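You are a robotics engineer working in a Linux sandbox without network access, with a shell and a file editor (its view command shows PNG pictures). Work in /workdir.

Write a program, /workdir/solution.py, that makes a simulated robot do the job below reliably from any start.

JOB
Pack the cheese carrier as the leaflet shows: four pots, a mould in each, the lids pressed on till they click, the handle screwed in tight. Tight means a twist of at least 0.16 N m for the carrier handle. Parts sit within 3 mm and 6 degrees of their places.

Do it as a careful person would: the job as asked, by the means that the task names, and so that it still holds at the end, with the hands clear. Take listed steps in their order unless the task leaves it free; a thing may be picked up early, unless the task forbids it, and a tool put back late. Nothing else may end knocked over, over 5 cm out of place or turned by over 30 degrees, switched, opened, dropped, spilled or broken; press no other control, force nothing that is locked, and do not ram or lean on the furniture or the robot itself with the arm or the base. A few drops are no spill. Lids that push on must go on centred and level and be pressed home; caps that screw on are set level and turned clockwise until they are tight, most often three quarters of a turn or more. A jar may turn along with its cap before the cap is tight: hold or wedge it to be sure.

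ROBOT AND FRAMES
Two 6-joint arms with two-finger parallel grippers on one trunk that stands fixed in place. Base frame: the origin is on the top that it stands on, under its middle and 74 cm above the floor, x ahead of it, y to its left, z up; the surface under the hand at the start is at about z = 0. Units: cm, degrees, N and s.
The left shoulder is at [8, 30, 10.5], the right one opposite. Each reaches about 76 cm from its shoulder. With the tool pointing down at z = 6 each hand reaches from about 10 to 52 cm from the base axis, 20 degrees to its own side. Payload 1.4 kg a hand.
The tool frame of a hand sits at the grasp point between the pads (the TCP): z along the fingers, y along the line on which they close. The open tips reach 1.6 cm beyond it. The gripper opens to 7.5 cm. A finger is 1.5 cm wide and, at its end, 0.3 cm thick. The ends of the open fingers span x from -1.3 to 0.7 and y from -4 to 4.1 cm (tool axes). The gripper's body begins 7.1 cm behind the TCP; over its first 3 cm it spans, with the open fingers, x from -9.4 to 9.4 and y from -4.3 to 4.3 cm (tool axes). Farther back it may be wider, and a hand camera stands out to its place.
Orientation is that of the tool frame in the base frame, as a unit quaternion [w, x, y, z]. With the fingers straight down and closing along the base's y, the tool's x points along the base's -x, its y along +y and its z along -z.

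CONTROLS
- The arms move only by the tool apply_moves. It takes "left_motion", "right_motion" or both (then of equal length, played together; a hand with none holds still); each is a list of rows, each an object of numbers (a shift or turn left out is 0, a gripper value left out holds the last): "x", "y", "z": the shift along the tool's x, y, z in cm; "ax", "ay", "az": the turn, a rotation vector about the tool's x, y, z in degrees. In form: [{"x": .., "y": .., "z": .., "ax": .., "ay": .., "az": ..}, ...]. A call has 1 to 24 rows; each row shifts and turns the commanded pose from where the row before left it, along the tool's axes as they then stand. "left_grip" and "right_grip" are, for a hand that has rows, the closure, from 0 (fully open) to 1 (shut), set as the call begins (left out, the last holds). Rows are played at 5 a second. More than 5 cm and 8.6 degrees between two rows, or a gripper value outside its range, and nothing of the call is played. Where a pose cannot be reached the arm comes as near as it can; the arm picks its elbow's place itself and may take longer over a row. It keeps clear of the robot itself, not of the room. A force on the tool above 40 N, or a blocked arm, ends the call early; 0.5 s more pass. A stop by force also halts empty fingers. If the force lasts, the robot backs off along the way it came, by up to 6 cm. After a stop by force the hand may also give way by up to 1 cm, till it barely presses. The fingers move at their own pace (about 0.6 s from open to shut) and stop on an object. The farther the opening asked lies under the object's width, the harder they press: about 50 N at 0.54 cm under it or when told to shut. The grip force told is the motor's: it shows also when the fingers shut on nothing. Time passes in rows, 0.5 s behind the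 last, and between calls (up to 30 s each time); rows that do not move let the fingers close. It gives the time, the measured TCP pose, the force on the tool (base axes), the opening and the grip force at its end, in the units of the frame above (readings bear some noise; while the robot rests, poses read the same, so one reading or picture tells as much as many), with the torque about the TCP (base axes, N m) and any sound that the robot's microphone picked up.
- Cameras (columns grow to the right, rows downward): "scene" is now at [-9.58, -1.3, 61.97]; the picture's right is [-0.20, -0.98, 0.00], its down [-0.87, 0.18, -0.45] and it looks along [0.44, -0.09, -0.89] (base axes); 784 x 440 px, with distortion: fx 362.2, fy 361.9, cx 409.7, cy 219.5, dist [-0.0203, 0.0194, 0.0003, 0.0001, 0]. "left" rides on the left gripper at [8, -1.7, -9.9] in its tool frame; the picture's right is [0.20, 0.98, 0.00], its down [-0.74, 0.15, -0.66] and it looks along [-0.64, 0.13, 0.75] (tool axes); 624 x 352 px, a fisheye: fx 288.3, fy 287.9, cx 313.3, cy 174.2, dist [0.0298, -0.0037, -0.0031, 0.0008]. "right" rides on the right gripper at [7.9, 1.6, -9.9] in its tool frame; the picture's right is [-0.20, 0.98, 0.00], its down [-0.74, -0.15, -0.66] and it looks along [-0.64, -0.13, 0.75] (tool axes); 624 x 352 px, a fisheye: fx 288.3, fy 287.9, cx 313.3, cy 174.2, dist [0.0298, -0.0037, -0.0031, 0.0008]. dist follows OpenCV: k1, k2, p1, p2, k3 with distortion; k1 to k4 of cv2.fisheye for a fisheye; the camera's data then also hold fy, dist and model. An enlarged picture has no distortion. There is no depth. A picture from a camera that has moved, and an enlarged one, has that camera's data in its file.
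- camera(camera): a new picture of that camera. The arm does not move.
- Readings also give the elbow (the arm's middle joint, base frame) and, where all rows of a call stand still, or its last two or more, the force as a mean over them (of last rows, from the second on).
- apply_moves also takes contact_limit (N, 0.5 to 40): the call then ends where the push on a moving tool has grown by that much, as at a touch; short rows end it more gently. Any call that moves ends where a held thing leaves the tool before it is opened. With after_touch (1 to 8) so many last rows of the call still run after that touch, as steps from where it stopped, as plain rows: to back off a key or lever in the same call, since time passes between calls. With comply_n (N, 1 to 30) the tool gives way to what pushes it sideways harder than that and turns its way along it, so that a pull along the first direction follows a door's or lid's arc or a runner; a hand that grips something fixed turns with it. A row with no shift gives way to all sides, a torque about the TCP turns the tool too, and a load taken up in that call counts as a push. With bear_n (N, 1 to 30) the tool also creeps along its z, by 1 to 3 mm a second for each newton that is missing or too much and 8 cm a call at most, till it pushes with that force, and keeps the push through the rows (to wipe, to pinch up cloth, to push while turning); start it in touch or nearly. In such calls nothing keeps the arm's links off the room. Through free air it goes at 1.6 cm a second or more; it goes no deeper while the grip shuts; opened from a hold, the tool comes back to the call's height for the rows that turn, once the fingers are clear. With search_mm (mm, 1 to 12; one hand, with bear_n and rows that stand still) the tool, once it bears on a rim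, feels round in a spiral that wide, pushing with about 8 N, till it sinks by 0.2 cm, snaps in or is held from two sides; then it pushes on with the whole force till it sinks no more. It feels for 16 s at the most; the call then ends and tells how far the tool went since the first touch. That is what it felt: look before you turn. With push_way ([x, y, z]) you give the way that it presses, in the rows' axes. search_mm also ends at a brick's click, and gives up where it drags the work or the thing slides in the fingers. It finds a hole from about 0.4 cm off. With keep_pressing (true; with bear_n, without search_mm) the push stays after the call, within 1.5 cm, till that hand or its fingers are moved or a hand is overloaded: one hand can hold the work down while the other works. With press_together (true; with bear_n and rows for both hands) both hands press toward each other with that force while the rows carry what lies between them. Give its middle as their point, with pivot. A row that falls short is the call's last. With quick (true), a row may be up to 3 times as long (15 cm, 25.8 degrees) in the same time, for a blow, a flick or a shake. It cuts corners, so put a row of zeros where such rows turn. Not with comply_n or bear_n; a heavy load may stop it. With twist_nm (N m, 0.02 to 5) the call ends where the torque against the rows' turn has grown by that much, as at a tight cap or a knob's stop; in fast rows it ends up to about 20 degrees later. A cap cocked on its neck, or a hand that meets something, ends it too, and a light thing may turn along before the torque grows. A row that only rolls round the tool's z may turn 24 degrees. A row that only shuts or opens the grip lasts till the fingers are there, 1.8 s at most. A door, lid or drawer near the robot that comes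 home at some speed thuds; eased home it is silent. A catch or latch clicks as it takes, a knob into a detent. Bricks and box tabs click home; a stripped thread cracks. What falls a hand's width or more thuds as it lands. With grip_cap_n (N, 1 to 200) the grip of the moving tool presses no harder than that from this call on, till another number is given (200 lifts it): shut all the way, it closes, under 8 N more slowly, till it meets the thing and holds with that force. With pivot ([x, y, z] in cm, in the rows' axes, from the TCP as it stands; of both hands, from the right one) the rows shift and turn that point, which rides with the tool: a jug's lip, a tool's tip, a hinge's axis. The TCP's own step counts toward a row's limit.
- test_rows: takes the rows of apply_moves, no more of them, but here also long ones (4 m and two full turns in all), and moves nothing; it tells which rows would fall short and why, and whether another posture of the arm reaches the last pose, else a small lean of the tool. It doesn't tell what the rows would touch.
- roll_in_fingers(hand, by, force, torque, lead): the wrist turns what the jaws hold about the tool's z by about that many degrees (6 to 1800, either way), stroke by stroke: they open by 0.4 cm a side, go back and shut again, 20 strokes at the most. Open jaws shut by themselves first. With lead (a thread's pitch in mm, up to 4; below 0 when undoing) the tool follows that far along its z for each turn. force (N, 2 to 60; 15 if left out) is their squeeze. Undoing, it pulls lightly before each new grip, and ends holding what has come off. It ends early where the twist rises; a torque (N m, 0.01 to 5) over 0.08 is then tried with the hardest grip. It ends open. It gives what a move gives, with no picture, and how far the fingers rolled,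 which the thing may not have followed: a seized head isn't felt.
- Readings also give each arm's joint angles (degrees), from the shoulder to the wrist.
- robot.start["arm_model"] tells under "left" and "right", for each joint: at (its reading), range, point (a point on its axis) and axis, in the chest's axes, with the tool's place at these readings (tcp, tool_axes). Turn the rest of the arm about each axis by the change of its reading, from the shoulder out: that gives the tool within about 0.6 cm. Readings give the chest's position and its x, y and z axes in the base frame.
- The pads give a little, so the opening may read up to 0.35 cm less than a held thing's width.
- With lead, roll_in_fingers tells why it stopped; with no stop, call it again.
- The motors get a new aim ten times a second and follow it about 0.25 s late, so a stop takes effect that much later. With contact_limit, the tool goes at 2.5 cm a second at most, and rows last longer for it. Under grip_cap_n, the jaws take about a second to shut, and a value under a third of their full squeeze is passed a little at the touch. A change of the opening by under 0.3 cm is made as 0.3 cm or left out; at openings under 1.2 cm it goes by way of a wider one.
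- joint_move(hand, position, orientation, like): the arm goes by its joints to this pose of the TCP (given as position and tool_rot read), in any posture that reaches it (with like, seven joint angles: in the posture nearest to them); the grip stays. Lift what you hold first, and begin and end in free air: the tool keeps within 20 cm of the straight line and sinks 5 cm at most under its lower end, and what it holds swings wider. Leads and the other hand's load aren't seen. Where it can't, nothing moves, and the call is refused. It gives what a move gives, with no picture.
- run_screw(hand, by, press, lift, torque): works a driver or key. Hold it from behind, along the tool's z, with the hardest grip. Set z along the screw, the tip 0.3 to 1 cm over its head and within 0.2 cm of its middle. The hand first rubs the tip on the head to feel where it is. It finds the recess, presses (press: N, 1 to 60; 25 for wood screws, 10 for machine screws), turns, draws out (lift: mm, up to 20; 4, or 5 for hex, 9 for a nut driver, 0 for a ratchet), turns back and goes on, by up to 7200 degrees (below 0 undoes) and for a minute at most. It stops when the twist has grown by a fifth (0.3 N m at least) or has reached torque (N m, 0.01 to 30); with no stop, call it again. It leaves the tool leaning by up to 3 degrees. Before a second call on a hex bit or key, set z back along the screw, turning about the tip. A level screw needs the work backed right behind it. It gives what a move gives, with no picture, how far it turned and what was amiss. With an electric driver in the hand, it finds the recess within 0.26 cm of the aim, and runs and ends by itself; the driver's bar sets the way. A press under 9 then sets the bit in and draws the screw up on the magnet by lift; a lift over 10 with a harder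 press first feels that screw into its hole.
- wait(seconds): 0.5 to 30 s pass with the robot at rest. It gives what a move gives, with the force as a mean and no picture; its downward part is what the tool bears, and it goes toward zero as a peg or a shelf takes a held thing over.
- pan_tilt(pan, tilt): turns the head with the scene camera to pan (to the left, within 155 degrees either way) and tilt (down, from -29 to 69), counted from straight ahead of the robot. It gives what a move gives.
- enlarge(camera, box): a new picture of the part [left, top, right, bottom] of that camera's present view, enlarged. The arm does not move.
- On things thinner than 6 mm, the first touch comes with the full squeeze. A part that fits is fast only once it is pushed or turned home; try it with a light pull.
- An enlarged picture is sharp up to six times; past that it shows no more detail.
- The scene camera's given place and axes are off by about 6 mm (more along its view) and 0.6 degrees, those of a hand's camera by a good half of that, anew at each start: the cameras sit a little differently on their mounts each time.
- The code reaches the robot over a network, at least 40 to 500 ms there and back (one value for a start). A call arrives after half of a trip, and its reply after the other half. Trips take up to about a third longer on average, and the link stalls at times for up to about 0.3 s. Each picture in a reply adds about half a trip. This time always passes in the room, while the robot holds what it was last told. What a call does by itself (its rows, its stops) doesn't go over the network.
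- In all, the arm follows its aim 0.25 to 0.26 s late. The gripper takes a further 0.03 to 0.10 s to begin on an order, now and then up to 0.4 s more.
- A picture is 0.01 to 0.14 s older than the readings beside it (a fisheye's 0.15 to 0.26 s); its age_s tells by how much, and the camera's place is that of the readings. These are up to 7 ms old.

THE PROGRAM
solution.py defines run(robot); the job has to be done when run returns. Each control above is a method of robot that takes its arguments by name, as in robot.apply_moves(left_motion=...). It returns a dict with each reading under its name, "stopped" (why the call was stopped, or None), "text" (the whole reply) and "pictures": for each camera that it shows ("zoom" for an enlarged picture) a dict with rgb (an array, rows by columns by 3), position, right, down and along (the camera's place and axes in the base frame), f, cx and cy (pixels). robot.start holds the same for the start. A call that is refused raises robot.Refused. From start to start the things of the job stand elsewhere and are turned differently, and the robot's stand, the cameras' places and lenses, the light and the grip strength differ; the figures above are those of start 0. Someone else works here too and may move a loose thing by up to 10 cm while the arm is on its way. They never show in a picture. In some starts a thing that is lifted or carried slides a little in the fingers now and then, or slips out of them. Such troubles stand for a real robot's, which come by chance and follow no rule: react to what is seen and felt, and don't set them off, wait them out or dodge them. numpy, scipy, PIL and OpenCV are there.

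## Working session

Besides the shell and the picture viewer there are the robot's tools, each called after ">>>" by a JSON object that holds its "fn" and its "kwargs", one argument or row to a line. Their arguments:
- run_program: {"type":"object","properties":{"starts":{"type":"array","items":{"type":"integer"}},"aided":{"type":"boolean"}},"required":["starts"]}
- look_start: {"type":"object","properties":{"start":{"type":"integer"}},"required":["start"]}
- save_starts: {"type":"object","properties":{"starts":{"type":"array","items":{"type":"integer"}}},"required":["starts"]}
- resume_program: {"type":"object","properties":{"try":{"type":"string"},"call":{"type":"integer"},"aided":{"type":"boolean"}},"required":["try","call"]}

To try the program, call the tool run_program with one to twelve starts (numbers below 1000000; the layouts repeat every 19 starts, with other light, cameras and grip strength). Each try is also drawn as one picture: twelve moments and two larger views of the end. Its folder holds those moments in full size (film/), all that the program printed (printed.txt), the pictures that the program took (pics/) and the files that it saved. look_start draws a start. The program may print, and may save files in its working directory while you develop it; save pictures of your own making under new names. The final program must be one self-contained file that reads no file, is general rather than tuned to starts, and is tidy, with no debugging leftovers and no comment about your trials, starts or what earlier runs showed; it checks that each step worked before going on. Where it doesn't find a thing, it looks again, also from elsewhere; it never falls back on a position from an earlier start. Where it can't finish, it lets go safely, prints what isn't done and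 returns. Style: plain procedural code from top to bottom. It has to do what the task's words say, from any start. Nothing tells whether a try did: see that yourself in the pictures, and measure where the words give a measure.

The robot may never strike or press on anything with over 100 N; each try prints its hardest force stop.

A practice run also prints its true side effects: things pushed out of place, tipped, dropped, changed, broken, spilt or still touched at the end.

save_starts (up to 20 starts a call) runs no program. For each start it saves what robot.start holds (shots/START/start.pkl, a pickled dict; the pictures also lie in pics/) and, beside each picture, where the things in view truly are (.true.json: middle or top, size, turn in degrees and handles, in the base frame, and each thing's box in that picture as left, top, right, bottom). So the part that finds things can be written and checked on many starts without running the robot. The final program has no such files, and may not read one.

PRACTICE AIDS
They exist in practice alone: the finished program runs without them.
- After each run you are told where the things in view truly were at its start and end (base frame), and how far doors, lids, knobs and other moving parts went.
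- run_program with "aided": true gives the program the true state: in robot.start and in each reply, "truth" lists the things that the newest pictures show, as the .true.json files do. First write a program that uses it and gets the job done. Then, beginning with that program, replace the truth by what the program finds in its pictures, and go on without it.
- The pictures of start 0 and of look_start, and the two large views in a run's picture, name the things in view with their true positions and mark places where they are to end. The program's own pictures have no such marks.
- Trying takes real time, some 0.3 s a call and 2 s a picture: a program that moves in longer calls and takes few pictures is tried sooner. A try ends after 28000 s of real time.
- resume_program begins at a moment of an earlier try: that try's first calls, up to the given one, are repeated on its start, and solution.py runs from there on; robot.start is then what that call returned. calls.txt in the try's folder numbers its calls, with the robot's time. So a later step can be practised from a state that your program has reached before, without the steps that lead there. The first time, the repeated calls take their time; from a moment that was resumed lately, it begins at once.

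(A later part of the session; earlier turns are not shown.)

```bash
cd /workdir/dev; wc -l *.py; cat job.py
```

```text
   365 arm.py
   264 arm_old.py
    14 build.py
  1308 built.py
    26 c1.py
    14 c2.py
    27 c3.py
   319 core.py
   259 core_old.py
    50 dbg.py
    40 dims.py
    28 dv.py
     7 ed.py
    16 g1.py
    25 g2.py
     9 g3.py
    23 g4.py
    14 g5.py
    18 g6.py
    27 g7.py
    16 g8.py
    34 g9.py
   595 job.py
   234 job_old.py
    43 kin.py
    42 mv.py
    12 sheet.py
     7 t1.py
    27 t2.py
     8 t3.py
    16 t4.py
    46 vis.py
  3933 total


# ---------------------------------------------------------------- searching

def seat_of(carrier, name, place):
    """The part as it sits at this place of the carrier."""
    return thing(name, carrier["p"] + carrier["R"] @ (PLACES[place] + (PARTS[name]["seat"] if name in PARTS else 0) * UP))


def on_carrier(item):
    carrier = state["carrier"]
    return np.abs((middle(item) - carrier["p"]) @ carrier["R"])[:2].max() < 9


def find_carrier():
    """Finds the carrier with the head camera, which it also serves to tell that camera's true distance."""
    old = state["carrier"]
    turned = compass(old["R"][:, 0]) if old else 0
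    postures = [packed(thing(CARRIER, np.zeros(3), turn([0, 0, turned + a]))) for a in range(-42, 45, 6)]
    for attempt, (y, half) in enumerate(((0, 35), (0, 20), (-25, 20), (25, 20))):
        for hand in SIDE if old or attempt else ():
            park(hand, 30, 16)
        centre = np.array([30.0, y, 0.0])
        view = survey(centre, half + 6)
        found = scan(view, postures, centre, (15, half), (1, 1, 0.3, 1, 1, 5), tries=5, step=0.5)
        dbg_show("carrier", view, found[:1])  #D
        if found and found[0]["fit"] > 0.55:
            carrier = refine(view, found[0], slack=(2, 2, 2, 1, 1, 2))
            sight = carrier["p"] - view["position"]
            state["head offset"] += float(np.clip(carrier["p"][2] / -unit(sight)[2], -3.5, 3.5))
            dbg("head offset", state["head offset"], carrier["fit"])  #D
            place = view["position"] - sight * view["position"][2] / sight[2]
            state["carrier"] = thing(CARRIER, place, turn([0, 0, compass(carrier["R"][:, 0])]))
            state["left"]["carrier"] = state["right"]["carrier"] = state["carrier"]
            state["carrier lost"] = False
            return
    raise Trouble("the carrier is not to be seen")


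def postures_of(name, fallen):
    """The ways in which a part usually stands or lies, or those in which it may come to rest after a fall."""
    if not fallen:
        ways = [(0, 0)] + [(90, heading) for heading in range(0, 360, 10) if name == "handle"]
        return [resting(name, tilt, heading, 0.4 * UP) for tilt, heading in ways]
    steps = ((0, 360), (22, 60), (45, 36), (67, 24), (88, 15), (115, 30), (143, 30), (180, 360))
    return [resting(name, tilt, heading, height * UP) for height in (0.6, 5.0)
            for tilt, step in steps for heading in range(0, 360, step)]


def note(view, carrier, name, centre, half, fallen=False):
    """Enters the parts of this kind that the picture shows in the list of loose things, and gives them."""
    near = view["position"][2] < 45
    slack = (2, 2, 2, 15, 15, 15) if fallen else (1, 1, 1, 4, 4, 8) if near else (1, 1, 0.3, 2, 2, 8)
    seen = scan(view, postures_of(name, fallen), centre, half, slack, [packed(carrier)], 40 if fallen else 14)
    dbg_show(("fallen_" if fallen else "loose_") + name, view, seen[:6])  #D
    known = [seat_of(carrier, name, place) for kind, place in state["placed"] if kind == name]
    fresh = []
    for item in seen:
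        is_packed = any(in_line(view, item, other) for other in known)
        is_phantom = sum(apart(item, other) < 2 for other in state["phantoms"]) > 1
        is_flat = min(abs(tilt_of(item) - tilt) for tilt in PARTS[name]["rests"]) < 20
        is_resting = 0 < lowest(item) < 11 if on_carrier(item) else is_flat and -2 < lowest(item) < 3
        if item["fit"] > (0.5 if name == "handle" and not on_carrier(item) else 0.6) and is_resting and not is_packed and not is_phantom:
            fresh.append(item)
    state["loose"] = [old for old in state["loose"] if all(apart(old, new) > 3.5 for new in fresh)] + fresh
    return fresh


def search(name):
    """Looks for the parts of this kind: by the head camera past the arm in several places, then by the hand's."""
    hand = PARTS[name]["hand"]
    centre = np.array([27.0, state["carrier"]["p"][1] + 22 * SIDE[hand], 0.0])
    for outward in (40, -30, 90, -60):
        park(hand, outward)
        view = survey(centre, 36)
        for kind in PARTS:
            if PARTS[kind]["hand"] == hand and missing(kind) > 0:
                note(view, state["carrier"], kind, centre, (25, 35))
        if missing(name) > 0 and name in state["fallen"]:
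            note(view, state["carrier"], name, centre, (25, 35), fallen=True)
        if missing(name) <= 0 or (loose(name) and name not in state["fallen"]):
            return
    for distance, outward in ((30, -50), (30, -10), (30, 30), (30, 70), (16, 100), (16, 50), (16, 0), (16, -50)):
        park(hand, outward, distance)
        view = look(hand, WIDEST)
        place, axes = pose(hand)
        for fallen in (False, True):
            note(view, state[hand]["carrier"], name, (place - 6 * axes[:, 0]) * [1, 1, 0], (20, 20), fallen)
        if missing(name) <= 0 or (loose(name) and name not in state["fallen"]):
            return


def straighten(hand, view, item):
    """Uses a part that stands upright on the table to correct the hand's tilt."""
    limit = 4 if state[hand]["levelled"] else 9
    return level(hand, view, item) if tilt_of(item) < limit and not on_carrier(item) else item


def inspect(hand, item):
    """Looks at a loose part and its neighbours with the hand's camera; gives the part as it is found now."""
    name, heading = item["name"], bearing(hand, middle(item))
    distance = np.linalg.norm(middle(item)[:2] - arm_foot(hand)) - 2.5
    height = max(2 * middle(item)[2] - lowest(item) + 3.5, 12.0 if on_carrier(item) else 7.5)
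    spot = np.append(arm_foot(hand), height) + turn([0, 0, heading]) @ [max(distance, 16), 0, 0]
    leans = np.arange(np.clip(3 * (distance - 16), -25, 0), 55, 5)
    lean = next((lean for lean in leans if joint_room(hand, spot, leaning(heading, lean)) > 8), 55)
    travel(hand, spot, leaning(heading, lean), OPEN)
    view, carrier, centre = look(hand, WIDE), state[hand]["carrier"], middle(item) * [1, 1, 0]
    if on_carrier(item):
        carrier = sight_carrier(hand, view, [item], 2.0)
    state["loose"] = [other for other in state["loose"] if other is not item]
    fresh = note(view, carrier, name, centre, (15, 15))
    if all(apart(item, other) > 4 for other in fresh):
        found = locate(view, item, [packed(carrier)], 2.5, (1.5, 1.5, 1.5, 12, 12, 12))
        dbg_show("inspect", view, [found])  #D
        if found["fit"] > 0.6 and tinted(view, found)[0]:
            fresh.append(found)
            state["loose"].append(found)
        elif name in state["fallen"] or name == "handle":
            fresh += note(view, carrier, name, centre, (10, 10), fallen=True)
    found = min(fresh, key=lambda other: apart(item, other), default=None)
    if not found or apart(item, found) > 4:
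        state["phantoms"].append(item)
        state["searched"] = False
        raise Trouble(f"the {name} is no longer where it was seen")
    return straighten(hand, view, found)


def sight_carrier(hand, view, others, spread):
    """Finds the carrier in the hand's picture and corrects the hand's tilt by it."""
    for reach in (spread, 3.0):
        carrier = locate(view, packed(state[hand]["carrier"]), others, reach, (1, 1, 1, 3, 3, 4))
        if carrier["fit"] > 0.45:
            state[hand]["carrier"] = level(hand, view, carrier)
            return state[hand]["carrier"]
    dbg_show("nocarrier", view, [carrier])  #D
    state["carrier lost"] = True
    raise Trouble("the carrier is no longer where it was seen")


def sight_held(hand, view):
    """Finds how the held part sits in the fingers, also where it has slid or swung in them."""
    place, axes = pose(hand)
    held = at_tool(state[hand]["held"], place, axes)
    found = locate(view, held, spread=0.7, slack=(1, 1, 1, 6, 6, 6))
    for swing in (0, 12, -12, 25, -25, 40, -40):
        if found["fit"] < 0.7:
            spin = turn(swing * axes[:, 1])
            swung = dict(held, p=place + spin @ (held["p"] - place), R=spin @ held["R"])
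            found = max(found, locate(view, swung, spread=1.6, slack=(1, 1, 1, 8, 8, 8)), key=lambda item: item["fit"])
    if found["fit"] < 0.45:
        dbg_show("noheld", view, [found])  #D
        raise Trouble(f"the {held['name']} in the fingers is not to be made out")
    state[hand]["held"] = in_hand(hand, found)
    return found


# ---------------------------------------------------------------- taking up and putting down

def grip_of(item):
    """Where the part is gripped as it now stands or lies: height on the part, depth on the pad, width."""
    return PARTS[item["name"]]["standing" if tilt_of(item) < 35 else "lying"]


def grasp_pose(item, heading, lean, above=0.0):
    height, depth, _ = grip_of(item)
    axis = item["R"][:, 2]
    axes = (between(UP, axis) if tilt_of(item) < 35 else np.eye(3)) @ leaning(heading, lean)
    return item["p"] + height * axis + above * UP - depth * axes[:, 2], axes


def holding(held, target, axes, above=0.0):
    """The tool pose, nearest to the given axes, that holds the part as the target stands."""
    axes = between(axes @ held["R"][:, 2], target["R"][:, 2]) @ axes
    return target["p"] + above * UP - axes @ held["p"], axes


def reaches(hand, place, axes, above, room=6):
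    return joint_room(hand, place, axes) > room and joint_room(hand, place + above * UP, axes) > room / 2


def choose_heading(hand, item, lean, above, posts):
    """The heading for gripping a standing part that leaves most room, or None where the arm can't do it."""
    options = []
    for roll in (0, 15, -15, 30, -30, 45, -45, 60, -60, 75, -75, 90, -90):
        heading = bearing(hand, item["p"]) + roll
        gap = clearance(hand, *grasp_pose(item, heading, lean), grip_of(item)[2] + 1.5, posts)
        options.append((min(gap, 1.4) - abs(roll) / 120, gap, heading))
    return next((heading for _, gap, heading in sorted(options, reverse=True)
                 if gap > -0.5 and reaches(hand, *grasp_pose(item, heading, lean), above)), None)


def plan_carry(hand, item, place):
    """The least lean, and the two headings, with which the hand both takes the part and sets it in its place."""
    name = item["name"]
    seat, posts = seat_of(state[hand]["carrier"], name, place), obstacles(hand, item)
    if on_carrier(item):
        posts = posts[np.linalg.norm(posts[:, :2] - item["p"][:2], axis=1) > 1.5]
    for lean in range(15, 55, 5):
        if name != "handle":
            onto = choose_heading(hand, seat, lean, PARTS[name]["depth"] + 2.5, posts[:3])
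        else:
            onto = viewing_heading(hand, seat, lean) if len(stroke_headings(hand, seat, lean)) > 20 else None
        heading = None if onto is None else choose_heading(hand, item, lean, 5.0, posts)
        if heading is not None:
            return lean, heading, onto
    raise Trouble(f"the {name} or its place is out of reach")


def take(hand, item, heading, lean):
    """Comes down on the part after a last look at it, and grips it."""
    name, (height, depth, width) = item["name"], grip_of(item)
    standing, opening = tilt_of(item) < 35, min(width + 1.6, OPEN)
    clear = (PARTS[name]["height"] - height if standing else width / 2) + 1.7 - depth
    travel(hand, *grasp_pose(item, heading, lean, clear + 0.7), opening)
    view = look(hand)
    found = locate(view, item, [packed(state[hand]["carrier"])], 1.3)
    dbg_show("sight", view, [found])  #D
    if found["fit"] < 0.5 or grip_of(found) != grip_of(item):
        raise Trouble(f"the {name} is no longer where it was seen")
    found = straighten(hand, view, found)
    if not standing and tilt_of(found) < 170:
        heading += wrapped(2 * (compass(found["R"][:, 2]) - heading)) / 2
    grasp = grasp_pose(found, heading, lean)
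    blocked = move(hand, grasp_pose(found, heading, lean, clear), grasp, pace=1.0, contact_limit=12)
    if not blocked:
        settle(hand, *grasp, within=0.13, tries=2)
    held = in_hand(hand, found)
    dbg("grasp error", pose(hand)[0] - grasp[0], held["p"])  #D
    if pose(hand)[0][2] - grasp[0][2] > 0.7:
        raise Trouble(f"the fingers met something beside the {name}")
    set_jaws(hand, 0, SQUEEZE)
    if not -0.6 < reading(hand, "grip_width") - width < 0.4:
        raise Trouble(f"the fingers did not close on the {name}")
    state[hand]["held"] = held
    state["loose"] = [other for other in state["loose"] if apart(other, found) > 3.5]
    if tilt_of(found) < 3 and found["p"][2] < 1.8 and not on_carrier(found):
        state[hand]["spots"].append(found["p"])


def release(hand):
    """Opens the fingers just clear of the part and draws them back from it."""
    state[hand]["held"] = None
    set_jaws(hand, min(float(reading(hand, "grip_width")) + 1.7, OPEN))
    place, axes = pose(hand)
    move(hand, (place + 2.2 * UP - 1.5 * axes[:, 2], axes), pace=1.5, rest=1)


def slant(held, lean):
    """The held part's tilt toward the tool's heading when the tool leans so."""
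    axis = leaning(0, lean) @ held["R"][:, 2]
    return np.degrees(np.arctan2(axis[0], axis[2]))


def find_rest(hand, held, tilt, posts, suits=None):
    """A free spot where the hand can put the held part down with this tilt: gives the part there and the tool's axes."""
    lean = wrapped(slant(held, 0) - tilt)
    spots = state[hand]["spots"] + [state[hand]["carrier"]["p"] - [15, 0, 0]]
    spots.sort(key=lambda spot: abs(np.linalg.norm(spot[:2] - arm_foot(hand)) - 28 - lean / 8))
    for roll in (0, 30, -30, 60, -60, 90, -90) if -31 < lean < 76 else ():
        for spot in spots:
            heading = bearing(hand, spot) + roll
            target = resting(held["name"], tilt, heading, spot)
            place, axes = holding(held, target, leaning(heading, lean))
            if (clearance(hand, place, axes, 6.0, posts, held) > 0.8
                    and clearance(hand, place, axes, 6.0, with_floor(posts, spot[2])) > 0.2
                    and reaches(hand, place, axes, 4.0) and (not suits or suits(target))):
                return target, axes
    return None


def put_down(hand, target, axes):
    """Lowers the held part till it touches, and lets go."""
    travel(hand, *holding(state[hand]["held"], target, axes, 3.2))
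    view = look(hand, WIDE)
    try:
        held = sight_held(hand, view)
        dbg_show("held", view, [held])  #D
    except Trouble as trouble:
        print(trouble)
    place, axes = holding(state[hand]["held"], target, pose(hand)[1])
    move(hand, (place + 1.5 * UP, axes))
    load = bearing_force(hand)
    for depth in (0.6, 0.6, 1.2, 1.8, 2.4):
        move(hand, (place - depth * UP, axes), pace=0.5, contact_limit=7)
        if pose(hand)[0][2] < place[2] + 1.3 and bearing_force(hand) > load + 2.0:
            break
    dbg("put down error", pose(hand)[0] - place)  #D
    release(hand)
    name, tilt = target["name"], tilt_of(target)
    spot = np.append(middle(target)[:2], lowest(target))
    state["loose"].append(resting(name, 0, 0, spot) if tilt <= PARTS[name]["steady"] + 1 else target)


def lying_grasps(hand, item, posts, leans=(-25, -20, -30, -15, 0, 10, -10, 20, 30, 40)):
    """The headings and leans with which the hand can grip a lying part across its axis."""
    toward = compass(item["R"][:, 2]) if tilt_of(item) < 170 else bearing(hand, item["p"]) + 60
    posts = with_floor(posts, min(lowest(item), 1.0))
    for lean in leans:
        for heading in (toward, toward + 180):
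            place, axes = grasp_pose(item, heading, lean)
            if clearance(hand, place, axes, grip_of(item)[2] + 1.2, posts) > 0 and reaches(hand, place, axes, 4.0):
                yield heading, lean


def plan_righting(hand, item):
    """How to grip a lying part and where to put it so that it stands, or failing that lies better than now."""
    name, tilt, posts = item["name"], tilt_of(item), obstacles(hand, item)
    grasps = list(lying_grasps(hand, item, posts))

    def well_laid(target):
        return any(abs(wrapped(heading - compass(target["R"][:, 2]))) < 1
                   for heading, _ in lying_grasps(hand, target, posts, (-25,)))

    aims = [(aim, None) for aim in (0, 10, 20, 27, 45, 70) if aim <= PARTS[name]["steady"]]
    aims += [(aim, None) for aim in (90, 105, 120) if tilt > aim + 35] + [(143 if name == "lid" else 90, well_laid)]
    for aim, suits in aims:
        for heading, lean in sorted(grasps, key=lambda grasp: abs(grasp[1] - 5)) if suits else grasps:
            place, axes = grasp_pose(item, heading, lean)
            held = dict(item, p=(item["p"] - place) @ axes, R=axes.T @ item["R"])
            side = np.sign(slant(held, lean)) if tilt < 170 else 1
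            rest = find_rest(hand, held, side * aim, posts, suits)
            if rest:
                return heading, lean, rest
    raise Trouble(f"the {name} lies where the hand can't right it")


# ---------------------------------------------------------------- packing

def sight_seat(hand, place, spread):
    """Finds the held part and what it goes onto in one picture; gives the part as it is to sit."""
    view = look(hand)
    held = sight_held(hand, view)
    name = held["name"]
    carrier = sight_carrier(hand, view, [held], spread)
    held, seat = at_tool(state[hand]["held"], *pose(hand)), seat_of(carrier, name, place)
    dbg_show("seat", view, [dict(held, fit=state[hand]["held"]["fit"]), carrier])  #D
    below = seat_of(carrier, PARTS[name]["onto"], place)
    around = dict(carrier, parts=[part for part in carrier["parts"] if np.any(part[1][:2] != PLACES[place, :2])])
    found = locate(view, below, [held, around], 0.25, (0.15, 0.15, 0.05, 0.3, 0.3, 0.3), tries=2)
    dbg("below off", found["p"] - below["p"], found["fit"])  #D
    return thing(name, seat["p"] + (found["p"] - below["p"] if found["fit"] > 0.55 else 0))


def line_up(hand, place, seat):
    """Brings the held part right over the mouth of its seat; gives the seat as last seen."""
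    depth = PARTS[seat["name"]]["depth"]
    for _ in range(3):
        hover = holding(state[hand]["held"], seat, pose(hand)[1], depth + 0.8)
        if joint_room(hand, *hover) < 0:
            raise Trouble(f"the {seat['name']} has turned too far in the fingers")
        move(hand, hover, pace=1.5)
        settle(hand, *hover, within=0.2, tries=1)
        seat = sight_seat(hand, place, 0.6)
        held = at_tool(state[hand]["held"], *pose(hand))
        dbg("hover error", held["p"] - seat["p"] - (depth + 0.8) * UP, held["R"][:2, 2] * 57.3)  #D
        if np.linalg.norm((held["p"] - seat["p"])[:2]) < 0.35 and tilt_of(held) < 3:
            break
    mouth = holding(state[hand]["held"], seat, pose(hand)[1], depth + 0.3)
    move(hand, mouth)
    settle(hand, *mouth, within=0.08)
    dbg("mouth error", pose(hand)[0] - mouth[0])  #D
    return seat


def press_lid(hand, over):
    """Presses the lid ever harder till it clicks; tells whether it did."""
    state["heard"] = ""
    for force in (7, 14, 20, 26, 32):
        press(hand, force, over)
        dbg("press error", force, pose(hand)[0] - over)  #D
        if state["heard"]:
            break
    press(hand, 0)
    return bool(state["heard"])


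def insert(hand, place, heading, lean):
    """Carries the held part to the carrier and lowers it into its seat, lining it up anew where it catches."""
    name = state[hand]["held"]["name"]
    seat, depth = seat_of(state[hand]["carrier"], name, place), PARTS[name]["depth"]
    travel(hand, *holding(state[hand]["held"], seat, leaning(heading, lean), depth + 2.0))
    seat = sight_seat(hand, place, 2.0)
    for _ in range(3):
        seat = line_up(hand, place, seat)
        if name == "handle": dbg_save("over stud")  #D
        goal, axes = holding(state[hand]["held"], seat, pose(hand)[1], {"mould": 0.6, "handle": 0.4}.get(name, -0.1))
        move(hand, (goal, axes), pace=0.6, contact_limit=10)
        dbg("seat error", pose(hand)[0] - goal)  #D
        if name == "lid":
            home = press_lid(hand, goal)
        else:
            home = pose(hand)[0][2] - goal[2] < 0.9 and (name != "handle" or screw_in(hand, lean))
        if home:
            return release(hand)
        rise(hand, max(goal[2] + depth + 1.0 - pose(hand)[0][2], 0.5))
    raise Trouble(f"the {name} does not go into its place")


def review(hand, name, place, fastened):
    """Looks whether the part sits in its place; one that lies near it instead is noted as loose."""
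    view = look(hand)
    carrier = sight_carrier(hand, view, [seat_of(state[hand]["carrier"], name, place)], 0.9)
    seat = seat_of(carrier, name, place)
    found = locate(view, seat, [packed(carrier)], 0.9)
    dbg_show("check", view, [found, carrier])  #D
    dbg("CHECK", name, found["p"] - seat["p"], found["R"][:2, 2] * 57.3)  #D
    if found["fit"] > 0.55 and fastened and np.linalg.norm(found["p"] - seat["p"]) < 0.45 and tilt_of(found) < 6:
        state["placed"].append((name, place))
        return True
    if found["fit"] > 0.7:
        state["loose"].append(found)
    else:
        state["fallen"].add(name)
        state["searched"] = False
    return False


def stroke_headings(hand, seat, lean):
    """The headings, five degrees apart and clockwise, through which the hand can turn the seated handle."""
    centre = bearing(hand, seat["p"])
    return [centre + roll for roll in range(60, -61, -5) if joint_room(hand, *grasp_pose(seat, centre + roll, lean)) > 7]


def viewing_heading(hand, seat, lean):
    """Of the first headings of a stroke, the one from which the camera best sees the boss between the pots."""
    def askew(heading):
        place, axes = grasp_pose(seat, heading, lean)
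        return abs(wrapped(4 * (compass(place + axes @ CAMERA[hand] - seat["p"]) - compass(state[hand]["carrier"]["R"][:, 0]))))

    return min(stroke_headings(hand, seat, lean)[:-12], key=askew)


def twist(hand, centre, angle, swing, **options):
    """Turns the tool clockwise about the upright through the centre; tells whether a limit stopped that."""
    place, axes = pose(hand)
    count = int(np.ceil(abs(angle) / swing))
    spins = [turn([0, 0, -angle * (k + 1) / count]) for k in range(count)]
    return move(hand, *[(centre + spin @ (place - centre), spin @ axes) for spin in spins], swing=8.5, **options)


def sight_handle(hand):
    """Finds the handle on the carrier's stud; gives it, and its offset from where it is to sit."""
    view = look(hand)
    seat = seat_of(state[hand]["carrier"], "handle", MIDDLE)
    carrier = sight_carrier(hand, view, [seat], 0.9)
    seat = seat_of(carrier, "handle", MIDDLE)
    found = locate(view, dict(seat, p=seat["p"] + 0.3 * UP), [packed(carrier)], 0.9)
    dbg_show("handle", view, [found, carrier])  #D
    dbg("HANDLE", found["p"] - seat["p"], found["R"][:2, 2] * 57.3, found["fit"], "carrier", carrier["p"], compass(carrier["R"][:, 0]))  #D
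    return found, found["p"] - seat["p"]


def screw_in(hand, lean):
    state[hand]["held"] = None
    seat = seat_of(state[hand]["carrier"], "handle", MIDDLE)
    headings = stroke_headings(hand, seat, lean)
    press(hand, 5)
    found, off = sight_handle(hand)
    total, stops = 0, 0
    for stroke in range(20):
        centre = found["p"] + 9.35 * found["R"][:, 2]
        h0 = heading_of(pose(hand)[1])
        stopped = twist(hand, centre, wrapped(h0 - headings[-1]), 8.0, twist_nm=0.15)
        total += wrapped(h0 - heading_of(pose(hand)[1]))
        dbg("STROKE", stroke, total, stopped, pose(hand)[0], reading(hand, "torque"), state["reading"]["stopped"])
        if stopped:
            stops += 1
            bearing_force(hand)
            found, off = sight_handle(hand)
            for top, push in ((0.35, 6), (1.2, 20)) if stops > 1 else ((0.3, 6),):
                if push > 10: set_jaws(hand, 0, 200)
                press(hand, push)
                for _ in range(12):
                    twist(hand, centre, 2, 2.0, rest=2)
                    dbg("heading", heading_of(pose(hand)[1]), reading(hand, "torque"))
                    if abs(reading(hand, "torque")[2]) > top: break
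                found, off = sight_handle(hand)
        place, axes = pose(hand)
        set_jaws(hand, 4.8)
        state[hand]["wound"] = np.zeros(6)
        if stops > 1: break
        back = [grasp_pose(thing("handle", centre - 9.35 * UP), heading, lean) for heading in np.linspace(heading_of(axes), headings[0], 16)[1:]]
        move(hand, *back, swing=8.5, rest=1)
        found, off = sight_handle(hand)
        settle(hand, *grasp_pose(thing("handle", found["p"] + 9.35 * (found["R"][:, 2] - UP)), headings[0], lean), within=0.25, tries=2)
        set_jaws(hand, 0, 20)
        press(hand, 6)
    return True


def recover(hand):
    """Frees the hand after a trouble: what it still holds is put down, and the fingers are drawn clear."""
    if state[hand]["wound"].any():
        press(hand, 0)
    held = state[hand]["held"]
    if held:
        posts = obstacles(hand)
        side = np.sign(slant(held, 20))
        rest = next(filter(None, (find_rest(hand, held, side * tilt, posts) for tilt in (0, 20, 90, 143))), None)
        if not rest:
            raise Trouble(f"there is no room to put the {held['name']} down")
        put_down(hand, *rest)
    else:
        release(hand)


def free_places(name):
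    """The places that still lack this part, the farthest from its arm first."""
    places = [MIDDLE] if name == "handle" else range(4)
    foot = arm_foot(PARTS[name]["hand"])
    return sorted((place for place in places if (name, place) not in state["placed"]),
                  key=lambda place: -np.linalg.norm(seat_of(state["carrier"], name, place)["p"][:2] - foot))


def advance(name):
    """One step toward packing the next part of this kind: finds it, and either rights it or puts it in."""
    hand = PARTS[name]["hand"]
    if state["carrier lost"]:
        find_carrier()
    if missing(name) > 0 and not (state["searched"] and loose(name)):
        search(name)
        state["searched"] = True
    if not loose(name):
        raise Trouble(f"no {name} is to be seen")
    item = inspect(hand, min(loose(name), key=lambda item: (tilt_of(item) < 35, apart(item, state["carrier"]))))
    if tilt_of(item) >= 35:
        heading, lean, rest = plan_righting(hand, item)
        dbg("RIGHTING", name, item["p"], item["R"][:, 2], heading, lean, rest[0]["p"], rest[0]["R"][:, 2], heading_of(rest[1]), rest[1][:, 2])  #D
        take(hand, item, heading, lean)
        return put_down(hand, *rest)
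    places = free_places(name)
    gaps = [apart(item, seat_of(state[hand]["carrier"], name, place)) for place in places]
    place = places[np.argmin(gaps)] if min(gaps) < 3 else places[0]
    if name in ("pot", "mould") and min(gaps) < 0.45 and tilt_of(item) < 6:
        state["loose"] = [other for other in state["loose"] if apart(other, item) > 3.5]
        return state["placed"].append((name, place))
    lean, heading, onto = plan_carry(hand, item, place)
    dbg("PLAN", name, place, item["p"], lean, heading, onto)  #D
    take(hand, item, heading, lean)
    state["aim"] = place
    insert(hand, place, onto, lean)
    if not review(hand, name, place, True):
        raise Trouble(f"the {name} does not sit right")


def pack(name):
    """Packs all parts of one kind; tells whether that worked."""
    hand, state["searched"] = PARTS[name]["hand"], False
    troubled = False
    for _ in range(PARTS[name]["count"] + SPARE_TRIES):
        if not free_places(name):
            break
        try:
            if troubled:
                recover(hand)
                if state["dropped"]:
                    state["fallen"].add(name)
                    state["dropped"], state["searched"] = None, False
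                    seat = seat_of(state[hand]["carrier"], name, state["aim"])
                    if np.linalg.norm((pose(hand)[0] - seat["p"])[:2]) < 5 and review(hand, name, state["aim"], name in ("pot", "mould")):
                        continue
            troubled = False
            advance(name)
            dbg_save(name)  #D
        except Trouble as trouble:
            print("TROUBLE", trouble)
            troubled = True
            dbg_save("trouble")  #D
            state["troubled"] = True  #D
    return not free_places(name)


SPARE_TRIES = 8


def run(robot):
    start = robot.start
    state.update(robot=robot, reading=start, carrier=None, placed=[], loose=[], phantoms=[], fallen=set(), heard="",
                 dropped=None, searched=False, aim=0)
    state["head offset"] = 0.0
    if not dbg_load():  #D
        state.update(model=start["arm_model"], chest=np.array(start["chest position"]), head=start["pictures"]["scene"])
        for hand in SIDE:
            state[hand] = dict(skew=np.zeros(3), levelled=False, mounts=[], held=None, carrier=None, spots=[], wound=np.zeros(6))
        find_carrier()
    for name in PARTS:
        if not free_places(name): continue  #D
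        if not pack(name):
            print("NOT DONE", name)
            break
        if name == "pot":
            park("left", 20)
    park("right", 20)
    dbg_flush()  #D
```

```bash
cd /workdir/dev; cat arm.py
```

```text
# ---------------------------------------------------------------- arms

state = {}
SIDE = {"left": 1, "right": -1}
JOINTS = [0, 1, 3, 4, 5, 6]
STIFFNESS = np.array([80.0, 80.0, 80.0, 40.0, 10.0, 10.0]) * 100  # of the joints, N cm per radian
WRIST = np.array([-4.45, 0.0, -16.3])
# How far to its side of the carrier a hand may roam; on the left a counter stands beside the work top.
ROOM_BESIDE = {"left": 40.0, "right": 58.0}
OPEN = 7.5
CAMERA = {"left": np.array([8.0, -1.7, -9.9]), "right": np.array([7.9, 1.6, -9.9])}
SQUEEZE = 35
# One finger as balls (x, y from its pad, z, radius) and as slices (z, front x, back x, thickness).
FINGER_BALLS = np.array([(0.05, 0.15, 1.3, 0.35), (-0.3, 0.25, 0.0, 0.55), (-1.0, 0.4, -2.0, 1.0),
                         (-0.3, 1.0, -4.7, 1.2), (-4.2, 0.8, -5.0, 1.2), (-8.0, 0.8, -7.0, 1.4)])
FINGER_SLICES = ((1.7, 0.5, -0.45, 0.35), (-0.7, 0.65, -2.3, 0.65), (-6.3, 1.0, -7.0, 2.3))


class Trouble(Exception):
    """A step did not work out and may be tried again."""


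def call(name, **arguments):
    try:
        reply = getattr(state["robot"], name)(**arguments)
    except state["robot"].Refused as refusal:
        raise Trouble(f"{name} was refused: {refusal}")
    if "clock" in reply:
        state["reading"] = reply
    state["heard"] += str(reply.get("heard", ""))
    dbg_call(name, arguments, reply)  #D
    return reply


def reading(hand, name):
    return np.array(state["reading"][hand + "_" + name], float)


def read_axes(hand):
    return Rotation.from_quat(np.roll(reading(hand, "tool_rot"), -1)).as_matrix()


def wrist_axles(hand, place, axes):
    """The axes about which the wrist pitches, yaws and rolls at this pose."""
    pitch = unit(np.cross(UP, place + axes @ WRIST - np.append(arm_foot(hand), 0)))
    return np.array([pitch, unit(np.cross(axes[:, 2], pitch)), axes[:, 2]])


def pose(hand):
    """The TCP's place, and the tool's axes corrected by the wrist's skew that its camera has shown."""
    place, axes = reading(hand, "position"), read_axes(hand)
    return place, turn(state[hand]["skew"] @ wrist_axles(hand, place, axes)) @ axes


def as_read(hand, place, axes):
    """What the tool's axes read when they truly stand so."""
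    read = axes
    for _ in range(3):
        read = turn(-state[hand]["skew"] @ wrist_axles(hand, place, read)) @ axes
    return read


def leaning(heading, lean):
    """Tool axes with the fingers closing level, pointing down and by lean degrees toward the heading."""
    return turn([0, 0, heading]) @ turn([0, -lean, 0]) @ np.diag([-1.0, 1.0, -1.0])


def heading_of(axes):
    return compass(axes[:, 1]) - 90


def wrapped(angle):
    return (angle + 180) % 360 - 180


def arm_foot(hand):
    return np.array(state["model"][hand]["point"][0][:2]) + state["chest"][:2]


def bearing(hand, place):
    return compass(place[:2] - arm_foot(hand))


def chain(hand, angles):
    """The TCP's place, the tool's axes and the Jacobian at these joint angles."""
    model = state["model"][hand]
    spin, shift, lines = np.eye(3), np.zeros(3), []
    for joint, angle in zip(JOINTS, angles):
        point, axle = model["point"][joint] + state["chest"], np.array(model["axis"][joint])
        lines.append((spin @ point + shift, spin @ axle))
        step = turn(axle * (angle - model["at"][joint]))
        spin, shift = spin @ step, shift + spin @ (point - step @ point)
    tcp = spin @ (model["tcp"] + state["chest"]) + shift
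    points, axles = np.array(lines).transpose(1, 0, 2)
    return tcp, spin @ np.array(model["tool_axes"]).T, np.c_[np.cross(axles, tcp - points), axles].T


def joint_room(hand, place, axes):
    """Degrees left to the nearest joint limit, or to a stretched elbow, at this pose; negative if out of reach."""
    limits = np.array(state["model"][hand]["range"])[JOINTS]
    limits[2, 0] = 40.0
    axes, swing = as_read(hand, place, axes), bearing(hand, place)
    spins = np.array(state["model"][hand]["axis"])[:, 2]
    roll = np.clip(wrapped(heading_of(axes) - swing), -110, 110)
    angles = np.array([swing * np.sign(spins[0]), 15.0, 90.0, 50.0, 90.0, roll * SIDE[hand]])
    weights = np.repeat([1.0, 20.0], 3)
    for _ in range(25):
        tcp, tool, jacobian = chain(hand, angles)
        error = weights * np.append(place - tcp, Rotation.from_matrix(axes @ tool.T).as_rotvec())
        if np.linalg.norm(error) < 0.1:
            dbg_angles[:] = angles  #D
            return float(np.minimum(angles - limits[:, 0], limits[:, 1] - angles).min())
        jacobian = weights[:, None] * jacobian
        step = np.degrees(np.linalg.solve(jacobian.T @ jacobian + 0.5 * np.eye(6), jacobian.T @ error))
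        angles += step * min(1.0, 30 / np.abs(step).max())
    return -90.0
dbg_angles = np.zeros(6)  #D


def move(hand, *poses, pace=3.0, swing=8.0, rest=0, opening=None, **limits):
    """Moves the TCP straight through the poses, at most pace cm and swing degrees a row, then rests some rows.

    Tells whether one of the given limits stopped it."""
    place, axes, rows = reading(hand, "position"), read_axes(hand), []
    for goal, goal_axes in poses:
        way = goal - place
        spin = Rotation.from_matrix(axes.T @ as_read(hand, goal, goal_axes)).as_rotvec(degrees=True)
        count = int(max(1, np.ceil(np.linalg.norm(way) / pace), np.ceil(np.linalg.norm(spin) / swing)))
        for _ in range(count):
            rows.append(dict(zip(("x", "y", "z", "ax", "ay", "az"), (np.append(way @ axes, spin) / count).tolist())))
            axes = axes @ turn(spin / count)
        place = goal
    rows += [{"z": 0.0}] * rest
    jaws = {} if opening is None else {hand + "_grip": 1 - opening / OPEN}
    for first in range(0, len(rows), 24):
        reply = call("apply_moves", **{hand + "_motion": rows[first:first + 24]}, **jaws, **limits)
        stopped = reply["stopped"]
        if state[hand]["held"] and ("left the tool" in str(stopped) or not gripping(hand)):
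            state["dropped"], state[hand]["held"] = state[hand]["held"]["name"], None
            raise Trouble(f"the {state['dropped']} slipped out of the fingers")
        if stopped:
            state[hand]["wound"] = np.zeros(6)
            if not limits:
                raise Trouble(f"a move was cut short ({stopped})")
            return True
        if any("out of reach" in key for key in reply) and np.linalg.norm(reading(hand, "position") - place) > 1.5:
            raise Trouble(f"the {hand} arm fell short")
    return False


def settle(hand, place, axes, within=0.08, tries=3):
    """Takes out what friction left of the last move."""
    for _ in range(tries):
        now, now_axes = pose(hand)
        if np.linalg.norm(now - place) < within and Rotation.from_matrix(now_axes.T @ axes).magnitude() < 0.02:
            return
        move(hand, (place, axes))


def spring(hand, force):
    """How far the command has to lie beyond the tool (cm, degrees) for the soft joints to push straight down."""
    jacobian = chain(hand, reading(hand, "joint angles")[JOINTS])[2]
    give = jacobian @ (-force * jacobian[2] / STIFFNESS)
    return np.append(give[:3], np.degrees(give[3:]))


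def press(hand, force, over=None):
    """Pushes down on what the hand touches with about this force, steering the TCP back over the given place."""
    place, axes = pose(hand)
    more = spring(hand, force) - state[hand]["wound"]
    state[hand]["wound"] = state[hand]["wound"] + more
    drift = 0 if over is None else (over - place) * [1, 1, 0]
    move(hand, (place + more[:3] + drift, turn(more[3:]) @ axes), pace=0.7, rest=1)


def bearing_force(hand):
    """The upward force on the resting tool."""
    call("apply_moves", **{hand + "_motion": [{"z": 0.0}] * 3})
    dbg("mean force", reading(hand, "mean force"))  #D
    return reading(hand, "mean force")[2]


def set_jaws(hand, opening, force=200):
    call("apply_moves", **{hand + "_motion": [{"z": 0.0}], hand + "_grip": 1 - opening / OPEN}, grip_cap_n=force)


def gripping(hand):
    return reading(hand, "gripper_force") > 3 and reading(hand, "grip_width") > 0.8


def rise(hand, by, **options):
    place, axes = pose(hand)
    move(hand, (place + by * UP, axes), pace=1.5, **options)


def in_hand(hand, item):
    """The item's pose in the tool frame."""
    place, axes = pose(hand)
    return dict(item, p=(item["p"] - place) @ axes, R=axes.T @ item["R"])


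def at_tool(item, place, axes):
    """The base-frame pose of an item given in the tool frame."""
    return dict(item, p=place + axes @ item["p"], R=axes @ item["R"])


def packed(carrier):
    """The carrier with all that has been put into it."""
    return dict(carrier, parts=CARRIER + [(name, PLACES[k] + PARTS[name]["seat"] * UP) for name, k in state["placed"]])


def loose(name):
    return [item for item in state["loose"] if item["name"] == name]


def missing(name):
    """How many parts of this kind are neither packed, held nor known to lie somewhere."""
    held = state[PARTS[name]["hand"]]["held"]
    names = [kind for kind, _ in state["placed"]] + [item["name"] for item in state["loose"] + [held] if item]
    return PARTS[name]["count"] - names.count(name)


def obstacles(hand, skip=None):
    """The robot's own feet and what is known to be on the table, as upright posts (x, y, radius, top)."""
    posts = [(*arm_foot(side), 5.5, 16.0) for side in SIDE] + [(*state["chest"][:2], 6.0, 60.0)]
    items = [item for item in state["loose"] if not skip or apart(item, skip) > 3]
    for item in items + ([packed(state[hand]["carrier"])] if state[hand]["carrier"] else []):
        for name, foot in item["parts"]:
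            for z0, r0, z1, r1 in SHAPES[name]["walls"]:
                for z in np.linspace(z0, z1, 3) if tilt_of(item) > 20 else (z1,):
                    x, y, top = item["p"] + item["R"] @ (foot + z * UP)
                    posts.append((x, y, max(r0, r1), top + max(r0, r1) * np.hypot(*item["R"][:2, 2])))
    return np.array(posts)


def with_floor(posts, height):
    return np.vstack([posts, (0, 0, 200, height)])


def clearance(hand, place, axes, opening, posts, held=None):
    """The least gap between the posts and the fingers, the hand's camera or a held part."""
    finger = FINGER_BALLS + [0, opening / 2, 0, 0]
    balls = [finger, finger * [1, -1, 1, 1], [(*CAMERA[hand] + (0.3, 0, -0.4), 1.9)]]
    a = np.linspace(0, 2 * np.pi, 8, endpoint=False)
    for height, radius in SHAPES[held["name"]]["rims"] if held else ():
        rim = np.c_[radius * np.cos(a), radius * np.sin(a), 0 * a + height]
        balls.append(np.c_[rim @ held["R"].T + held["p"], 0 * a + 0.2])
    balls = np.vstack(balls)
    centres = balls[:, :3] @ axes.T + place
    beside = np.linalg.norm(centres[:, None, :2] - posts[:, :2], axis=2) - posts[:, 2]
    above = centres[:, 2:] - posts[:, 3]
    gaps = np.hypot(np.maximum(beside, 0), np.maximum(above, 0)) + np.minimum(np.maximum(beside, above), 0)
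    return float((gaps.min(1) - balls[:, 3]).min())


def within_reach(hand, place, axes):
    """The pose, leaned outward as far as the arm needs to get there."""
    pitch = wrist_axles(hand, place, axes)[0]
    leaned = (turn(-lean * pitch) @ axes for lean in range(0, 45, 3))
    return place, next((tool for tool in leaned if joint_room(hand, place, tool) > 3), axes)


def travel(hand, place, axes, opening=None):
    """Goes to a pose up, across and down, no higher than it takes to clear what stands between."""
    (start, start_axes), held, foot = pose(hand), state[hand]["held"], arm_foot(hand)
    first, last = bearing(hand, start), bearing(hand, place)
    swing = last + wrapped(heading_of(axes) - last) - first - wrapped(heading_of(start_axes) - first)
    lean = Rotation.from_matrix(start_axes.T @ turn([0, 0, -swing]) @ axes).as_rotvec(degrees=True)
    count = int(np.ceil(max(np.linalg.norm((place - start)[:2]) / 3, np.hypot(swing, np.linalg.norm(lean)) / 8, 1)))
    nearest = min(np.linalg.norm(start[:2] - foot), np.linalg.norm(place[:2] - foot), 24.0)
    all_known = held and missing("pot" if hand == "left" else "mould") <= 0
    posts = obstacles(hand)
    posts = with_floor(posts[posts[:, 3] < 15], 2.8 if all_known else 5.8)
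    width = max(float(reading(hand, "grip_width")), opening or 0)
    route, heights = [], []
    for share in np.linspace(0, 1, count + 1):
        out = (start + share * (place - start))[:2] - foot
        spot = foot + unit(out) * max(np.linalg.norm(out), nearest)
        tool = turn([0, 0, share * swing]) @ start_axes @ turn(share * lean)
        height = min(start[2], place[2])
        while height < 26 and clearance(hand, np.append(spot, height), tool, width, posts, held) < 1.2:
            height += 0.4
        route.append((spot, tool))
        heights.append(height)
    heights = np.array([max(heights[max(k - 1, 0):k + 2]) for k in range(count + 1)])
    heights[[0, -1]] = np.maximum(heights[[0, -1]], (start[2], place[2]))
    heights = np.minimum(np.maximum.accumulate(heights), np.maximum.accumulate(heights[::-1])[::-1])
    stops = [within_reach(hand, np.append(spot, height), tool) for (spot, tool), height in zip(route, heights)]
    leave = [stops[0]] * 2 if heights[0] > start[2] + 0.3 else []
    arrive = [stops[-1], (place, axes)] if heights[-1] > place[2] + 0.1 else []
    move(hand, *leave, *stops[1:], *arrive, pace=3.5, swing=8.4, rest=1, opening=opening)


def park(hand, outward, distance=20):
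    """Holds the hand out of the way, swung outward by so many degrees, but never beyond the work top's side."""
    room = ROOM_BESIDE[hand] + SIDE[hand] * (state["carrier"]["p"][1] - arm_foot(hand)[1]) if state["carrier"] else 0
    if room < distance:
        outward = min(outward, np.degrees(np.arcsin(max(room / distance, -1))))
    heading = SIDE[hand] * outward
    place = np.append(arm_foot(hand), 17.0) + turn([0, 0, heading]) @ [distance, 0, 0]
    travel(hand, place, leaning(heading, 10), OPEN)


# ---------------------------------------------------------------- cameras

CLOSE, WIDE, WIDEST = (150, 0, 470, 200), (115, 0, 505, 250), (60, 0, 564, 300)


def survey(target, half_width):
    """An enlarged picture by the head camera that covers half_width cm to each side of the target."""
    head = state["head"]
    sight = target - head["position"]
    tilt = np.degrees(np.arctan2(-sight[2], np.hypot(sight[0], sight[1])))
    call("pan_tilt", pan=float(compass(sight)), tilt=float(min(tilt, 68.0)))
    half = min(head["f"] * half_width / np.linalg.norm(sight), 340.0)
    box = [head["cx"] - half, head["cy"] - 0.56 * half, head["cx"] + half, head["cy"] + 0.56 * half]
    view = dict(call("enlarge", camera="scene", box=[int(edge) for edge in box])["pictures"]["zoom"])
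    view["position"] = view["position"] + state["head offset"] * np.array(view["along"])
    find_edges(view)
    return view


def look(hand, box=CLOSE):
    """An enlarged picture by a hand's camera, placed by where it shows the fingertips, with the fingers masked."""
    view = dict(call("enlarge", camera=hand, box=list(box))["pictures"]["zoom"])
    find_edges(view)
    mounts, opening = state[hand]["mounts"], float(reading(hand, "grip_width"))
    place, axes = pose(hand)
    view["position"] = (view["position"] - place) @ read_axes(hand)
    for key in ("right", "down", "along"):
        view[key] = view[key] @ read_axes(hand)
    if opening > OPEN - 0.1 and len(mounts) < 5:
        tips = locate(view, thing("fingers", np.zeros(3)), spread=1.1, slack=(0.4, 0.4, 0.4, 0.2, 0.2, 0.2), tries=10)
        dbg("tips", tips["p"], tips["fit"])  #D
        if tips["fit"] > 0.55:
            mounts.append(tips["p"])
    if mounts:
        view["position"] = view["position"] - np.median(mounts, axis=0)
    covered = np.zeros(view["clear"].shape, np.uint8)
    for side in (-1, 1):
        slices = [[(x, side * (opening / 2 + y), z) for x in (front, back) for y in (0, thick)]
                  for z, front, back, thick in FINGER_SLICES]
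        for near, far in zip(slices, slices[1:]):
            cv2.fillConvexPoly(covered, cv2.convexHull(project(view, np.array(near + far)).astype(np.int32)), 1)
    view["clear"] = cv2.dilate(covered, np.ones((9, 9), np.uint8)) == 0
    view["position"] = place + axes @ view["position"]
    for key in ("right", "down", "along"):
        view[key] = axes @ view[key]
    return view


def level(hand, view, upright):
    """Corrects the hand's tilt, and its picture's, so that a thing known to stand upright does; gives that thing."""
    place, axes = pose(hand)
    tilt = Rotation.from_matrix(between(upright["R"][:, 2], UP)).as_rotvec(degrees=True)
    state[hand]["skew"] = state[hand]["skew"] + tilt[:2] @ np.linalg.pinv(wrist_axles(hand, place, axes)[:, :2])
    state[hand]["levelled"] = True
    fix = pose(hand)[1] @ axes.T
    view["position"] = place + fix @ (view["position"] - place)
    for key in ("right", "down", "along"):
        view[key] = fix @ view[key]
    dbg("level", Rotation.from_matrix(fix).as_rotvec(degrees=True), "skew", state[hand]["skew"], "q", reading(hand, "joint angles")[JOINTS].round(0), "at", upright["p"])  #D
    return dict(upright, p=place + fix @ (upright["p"] - place), R=fix @ upright["R"])
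```

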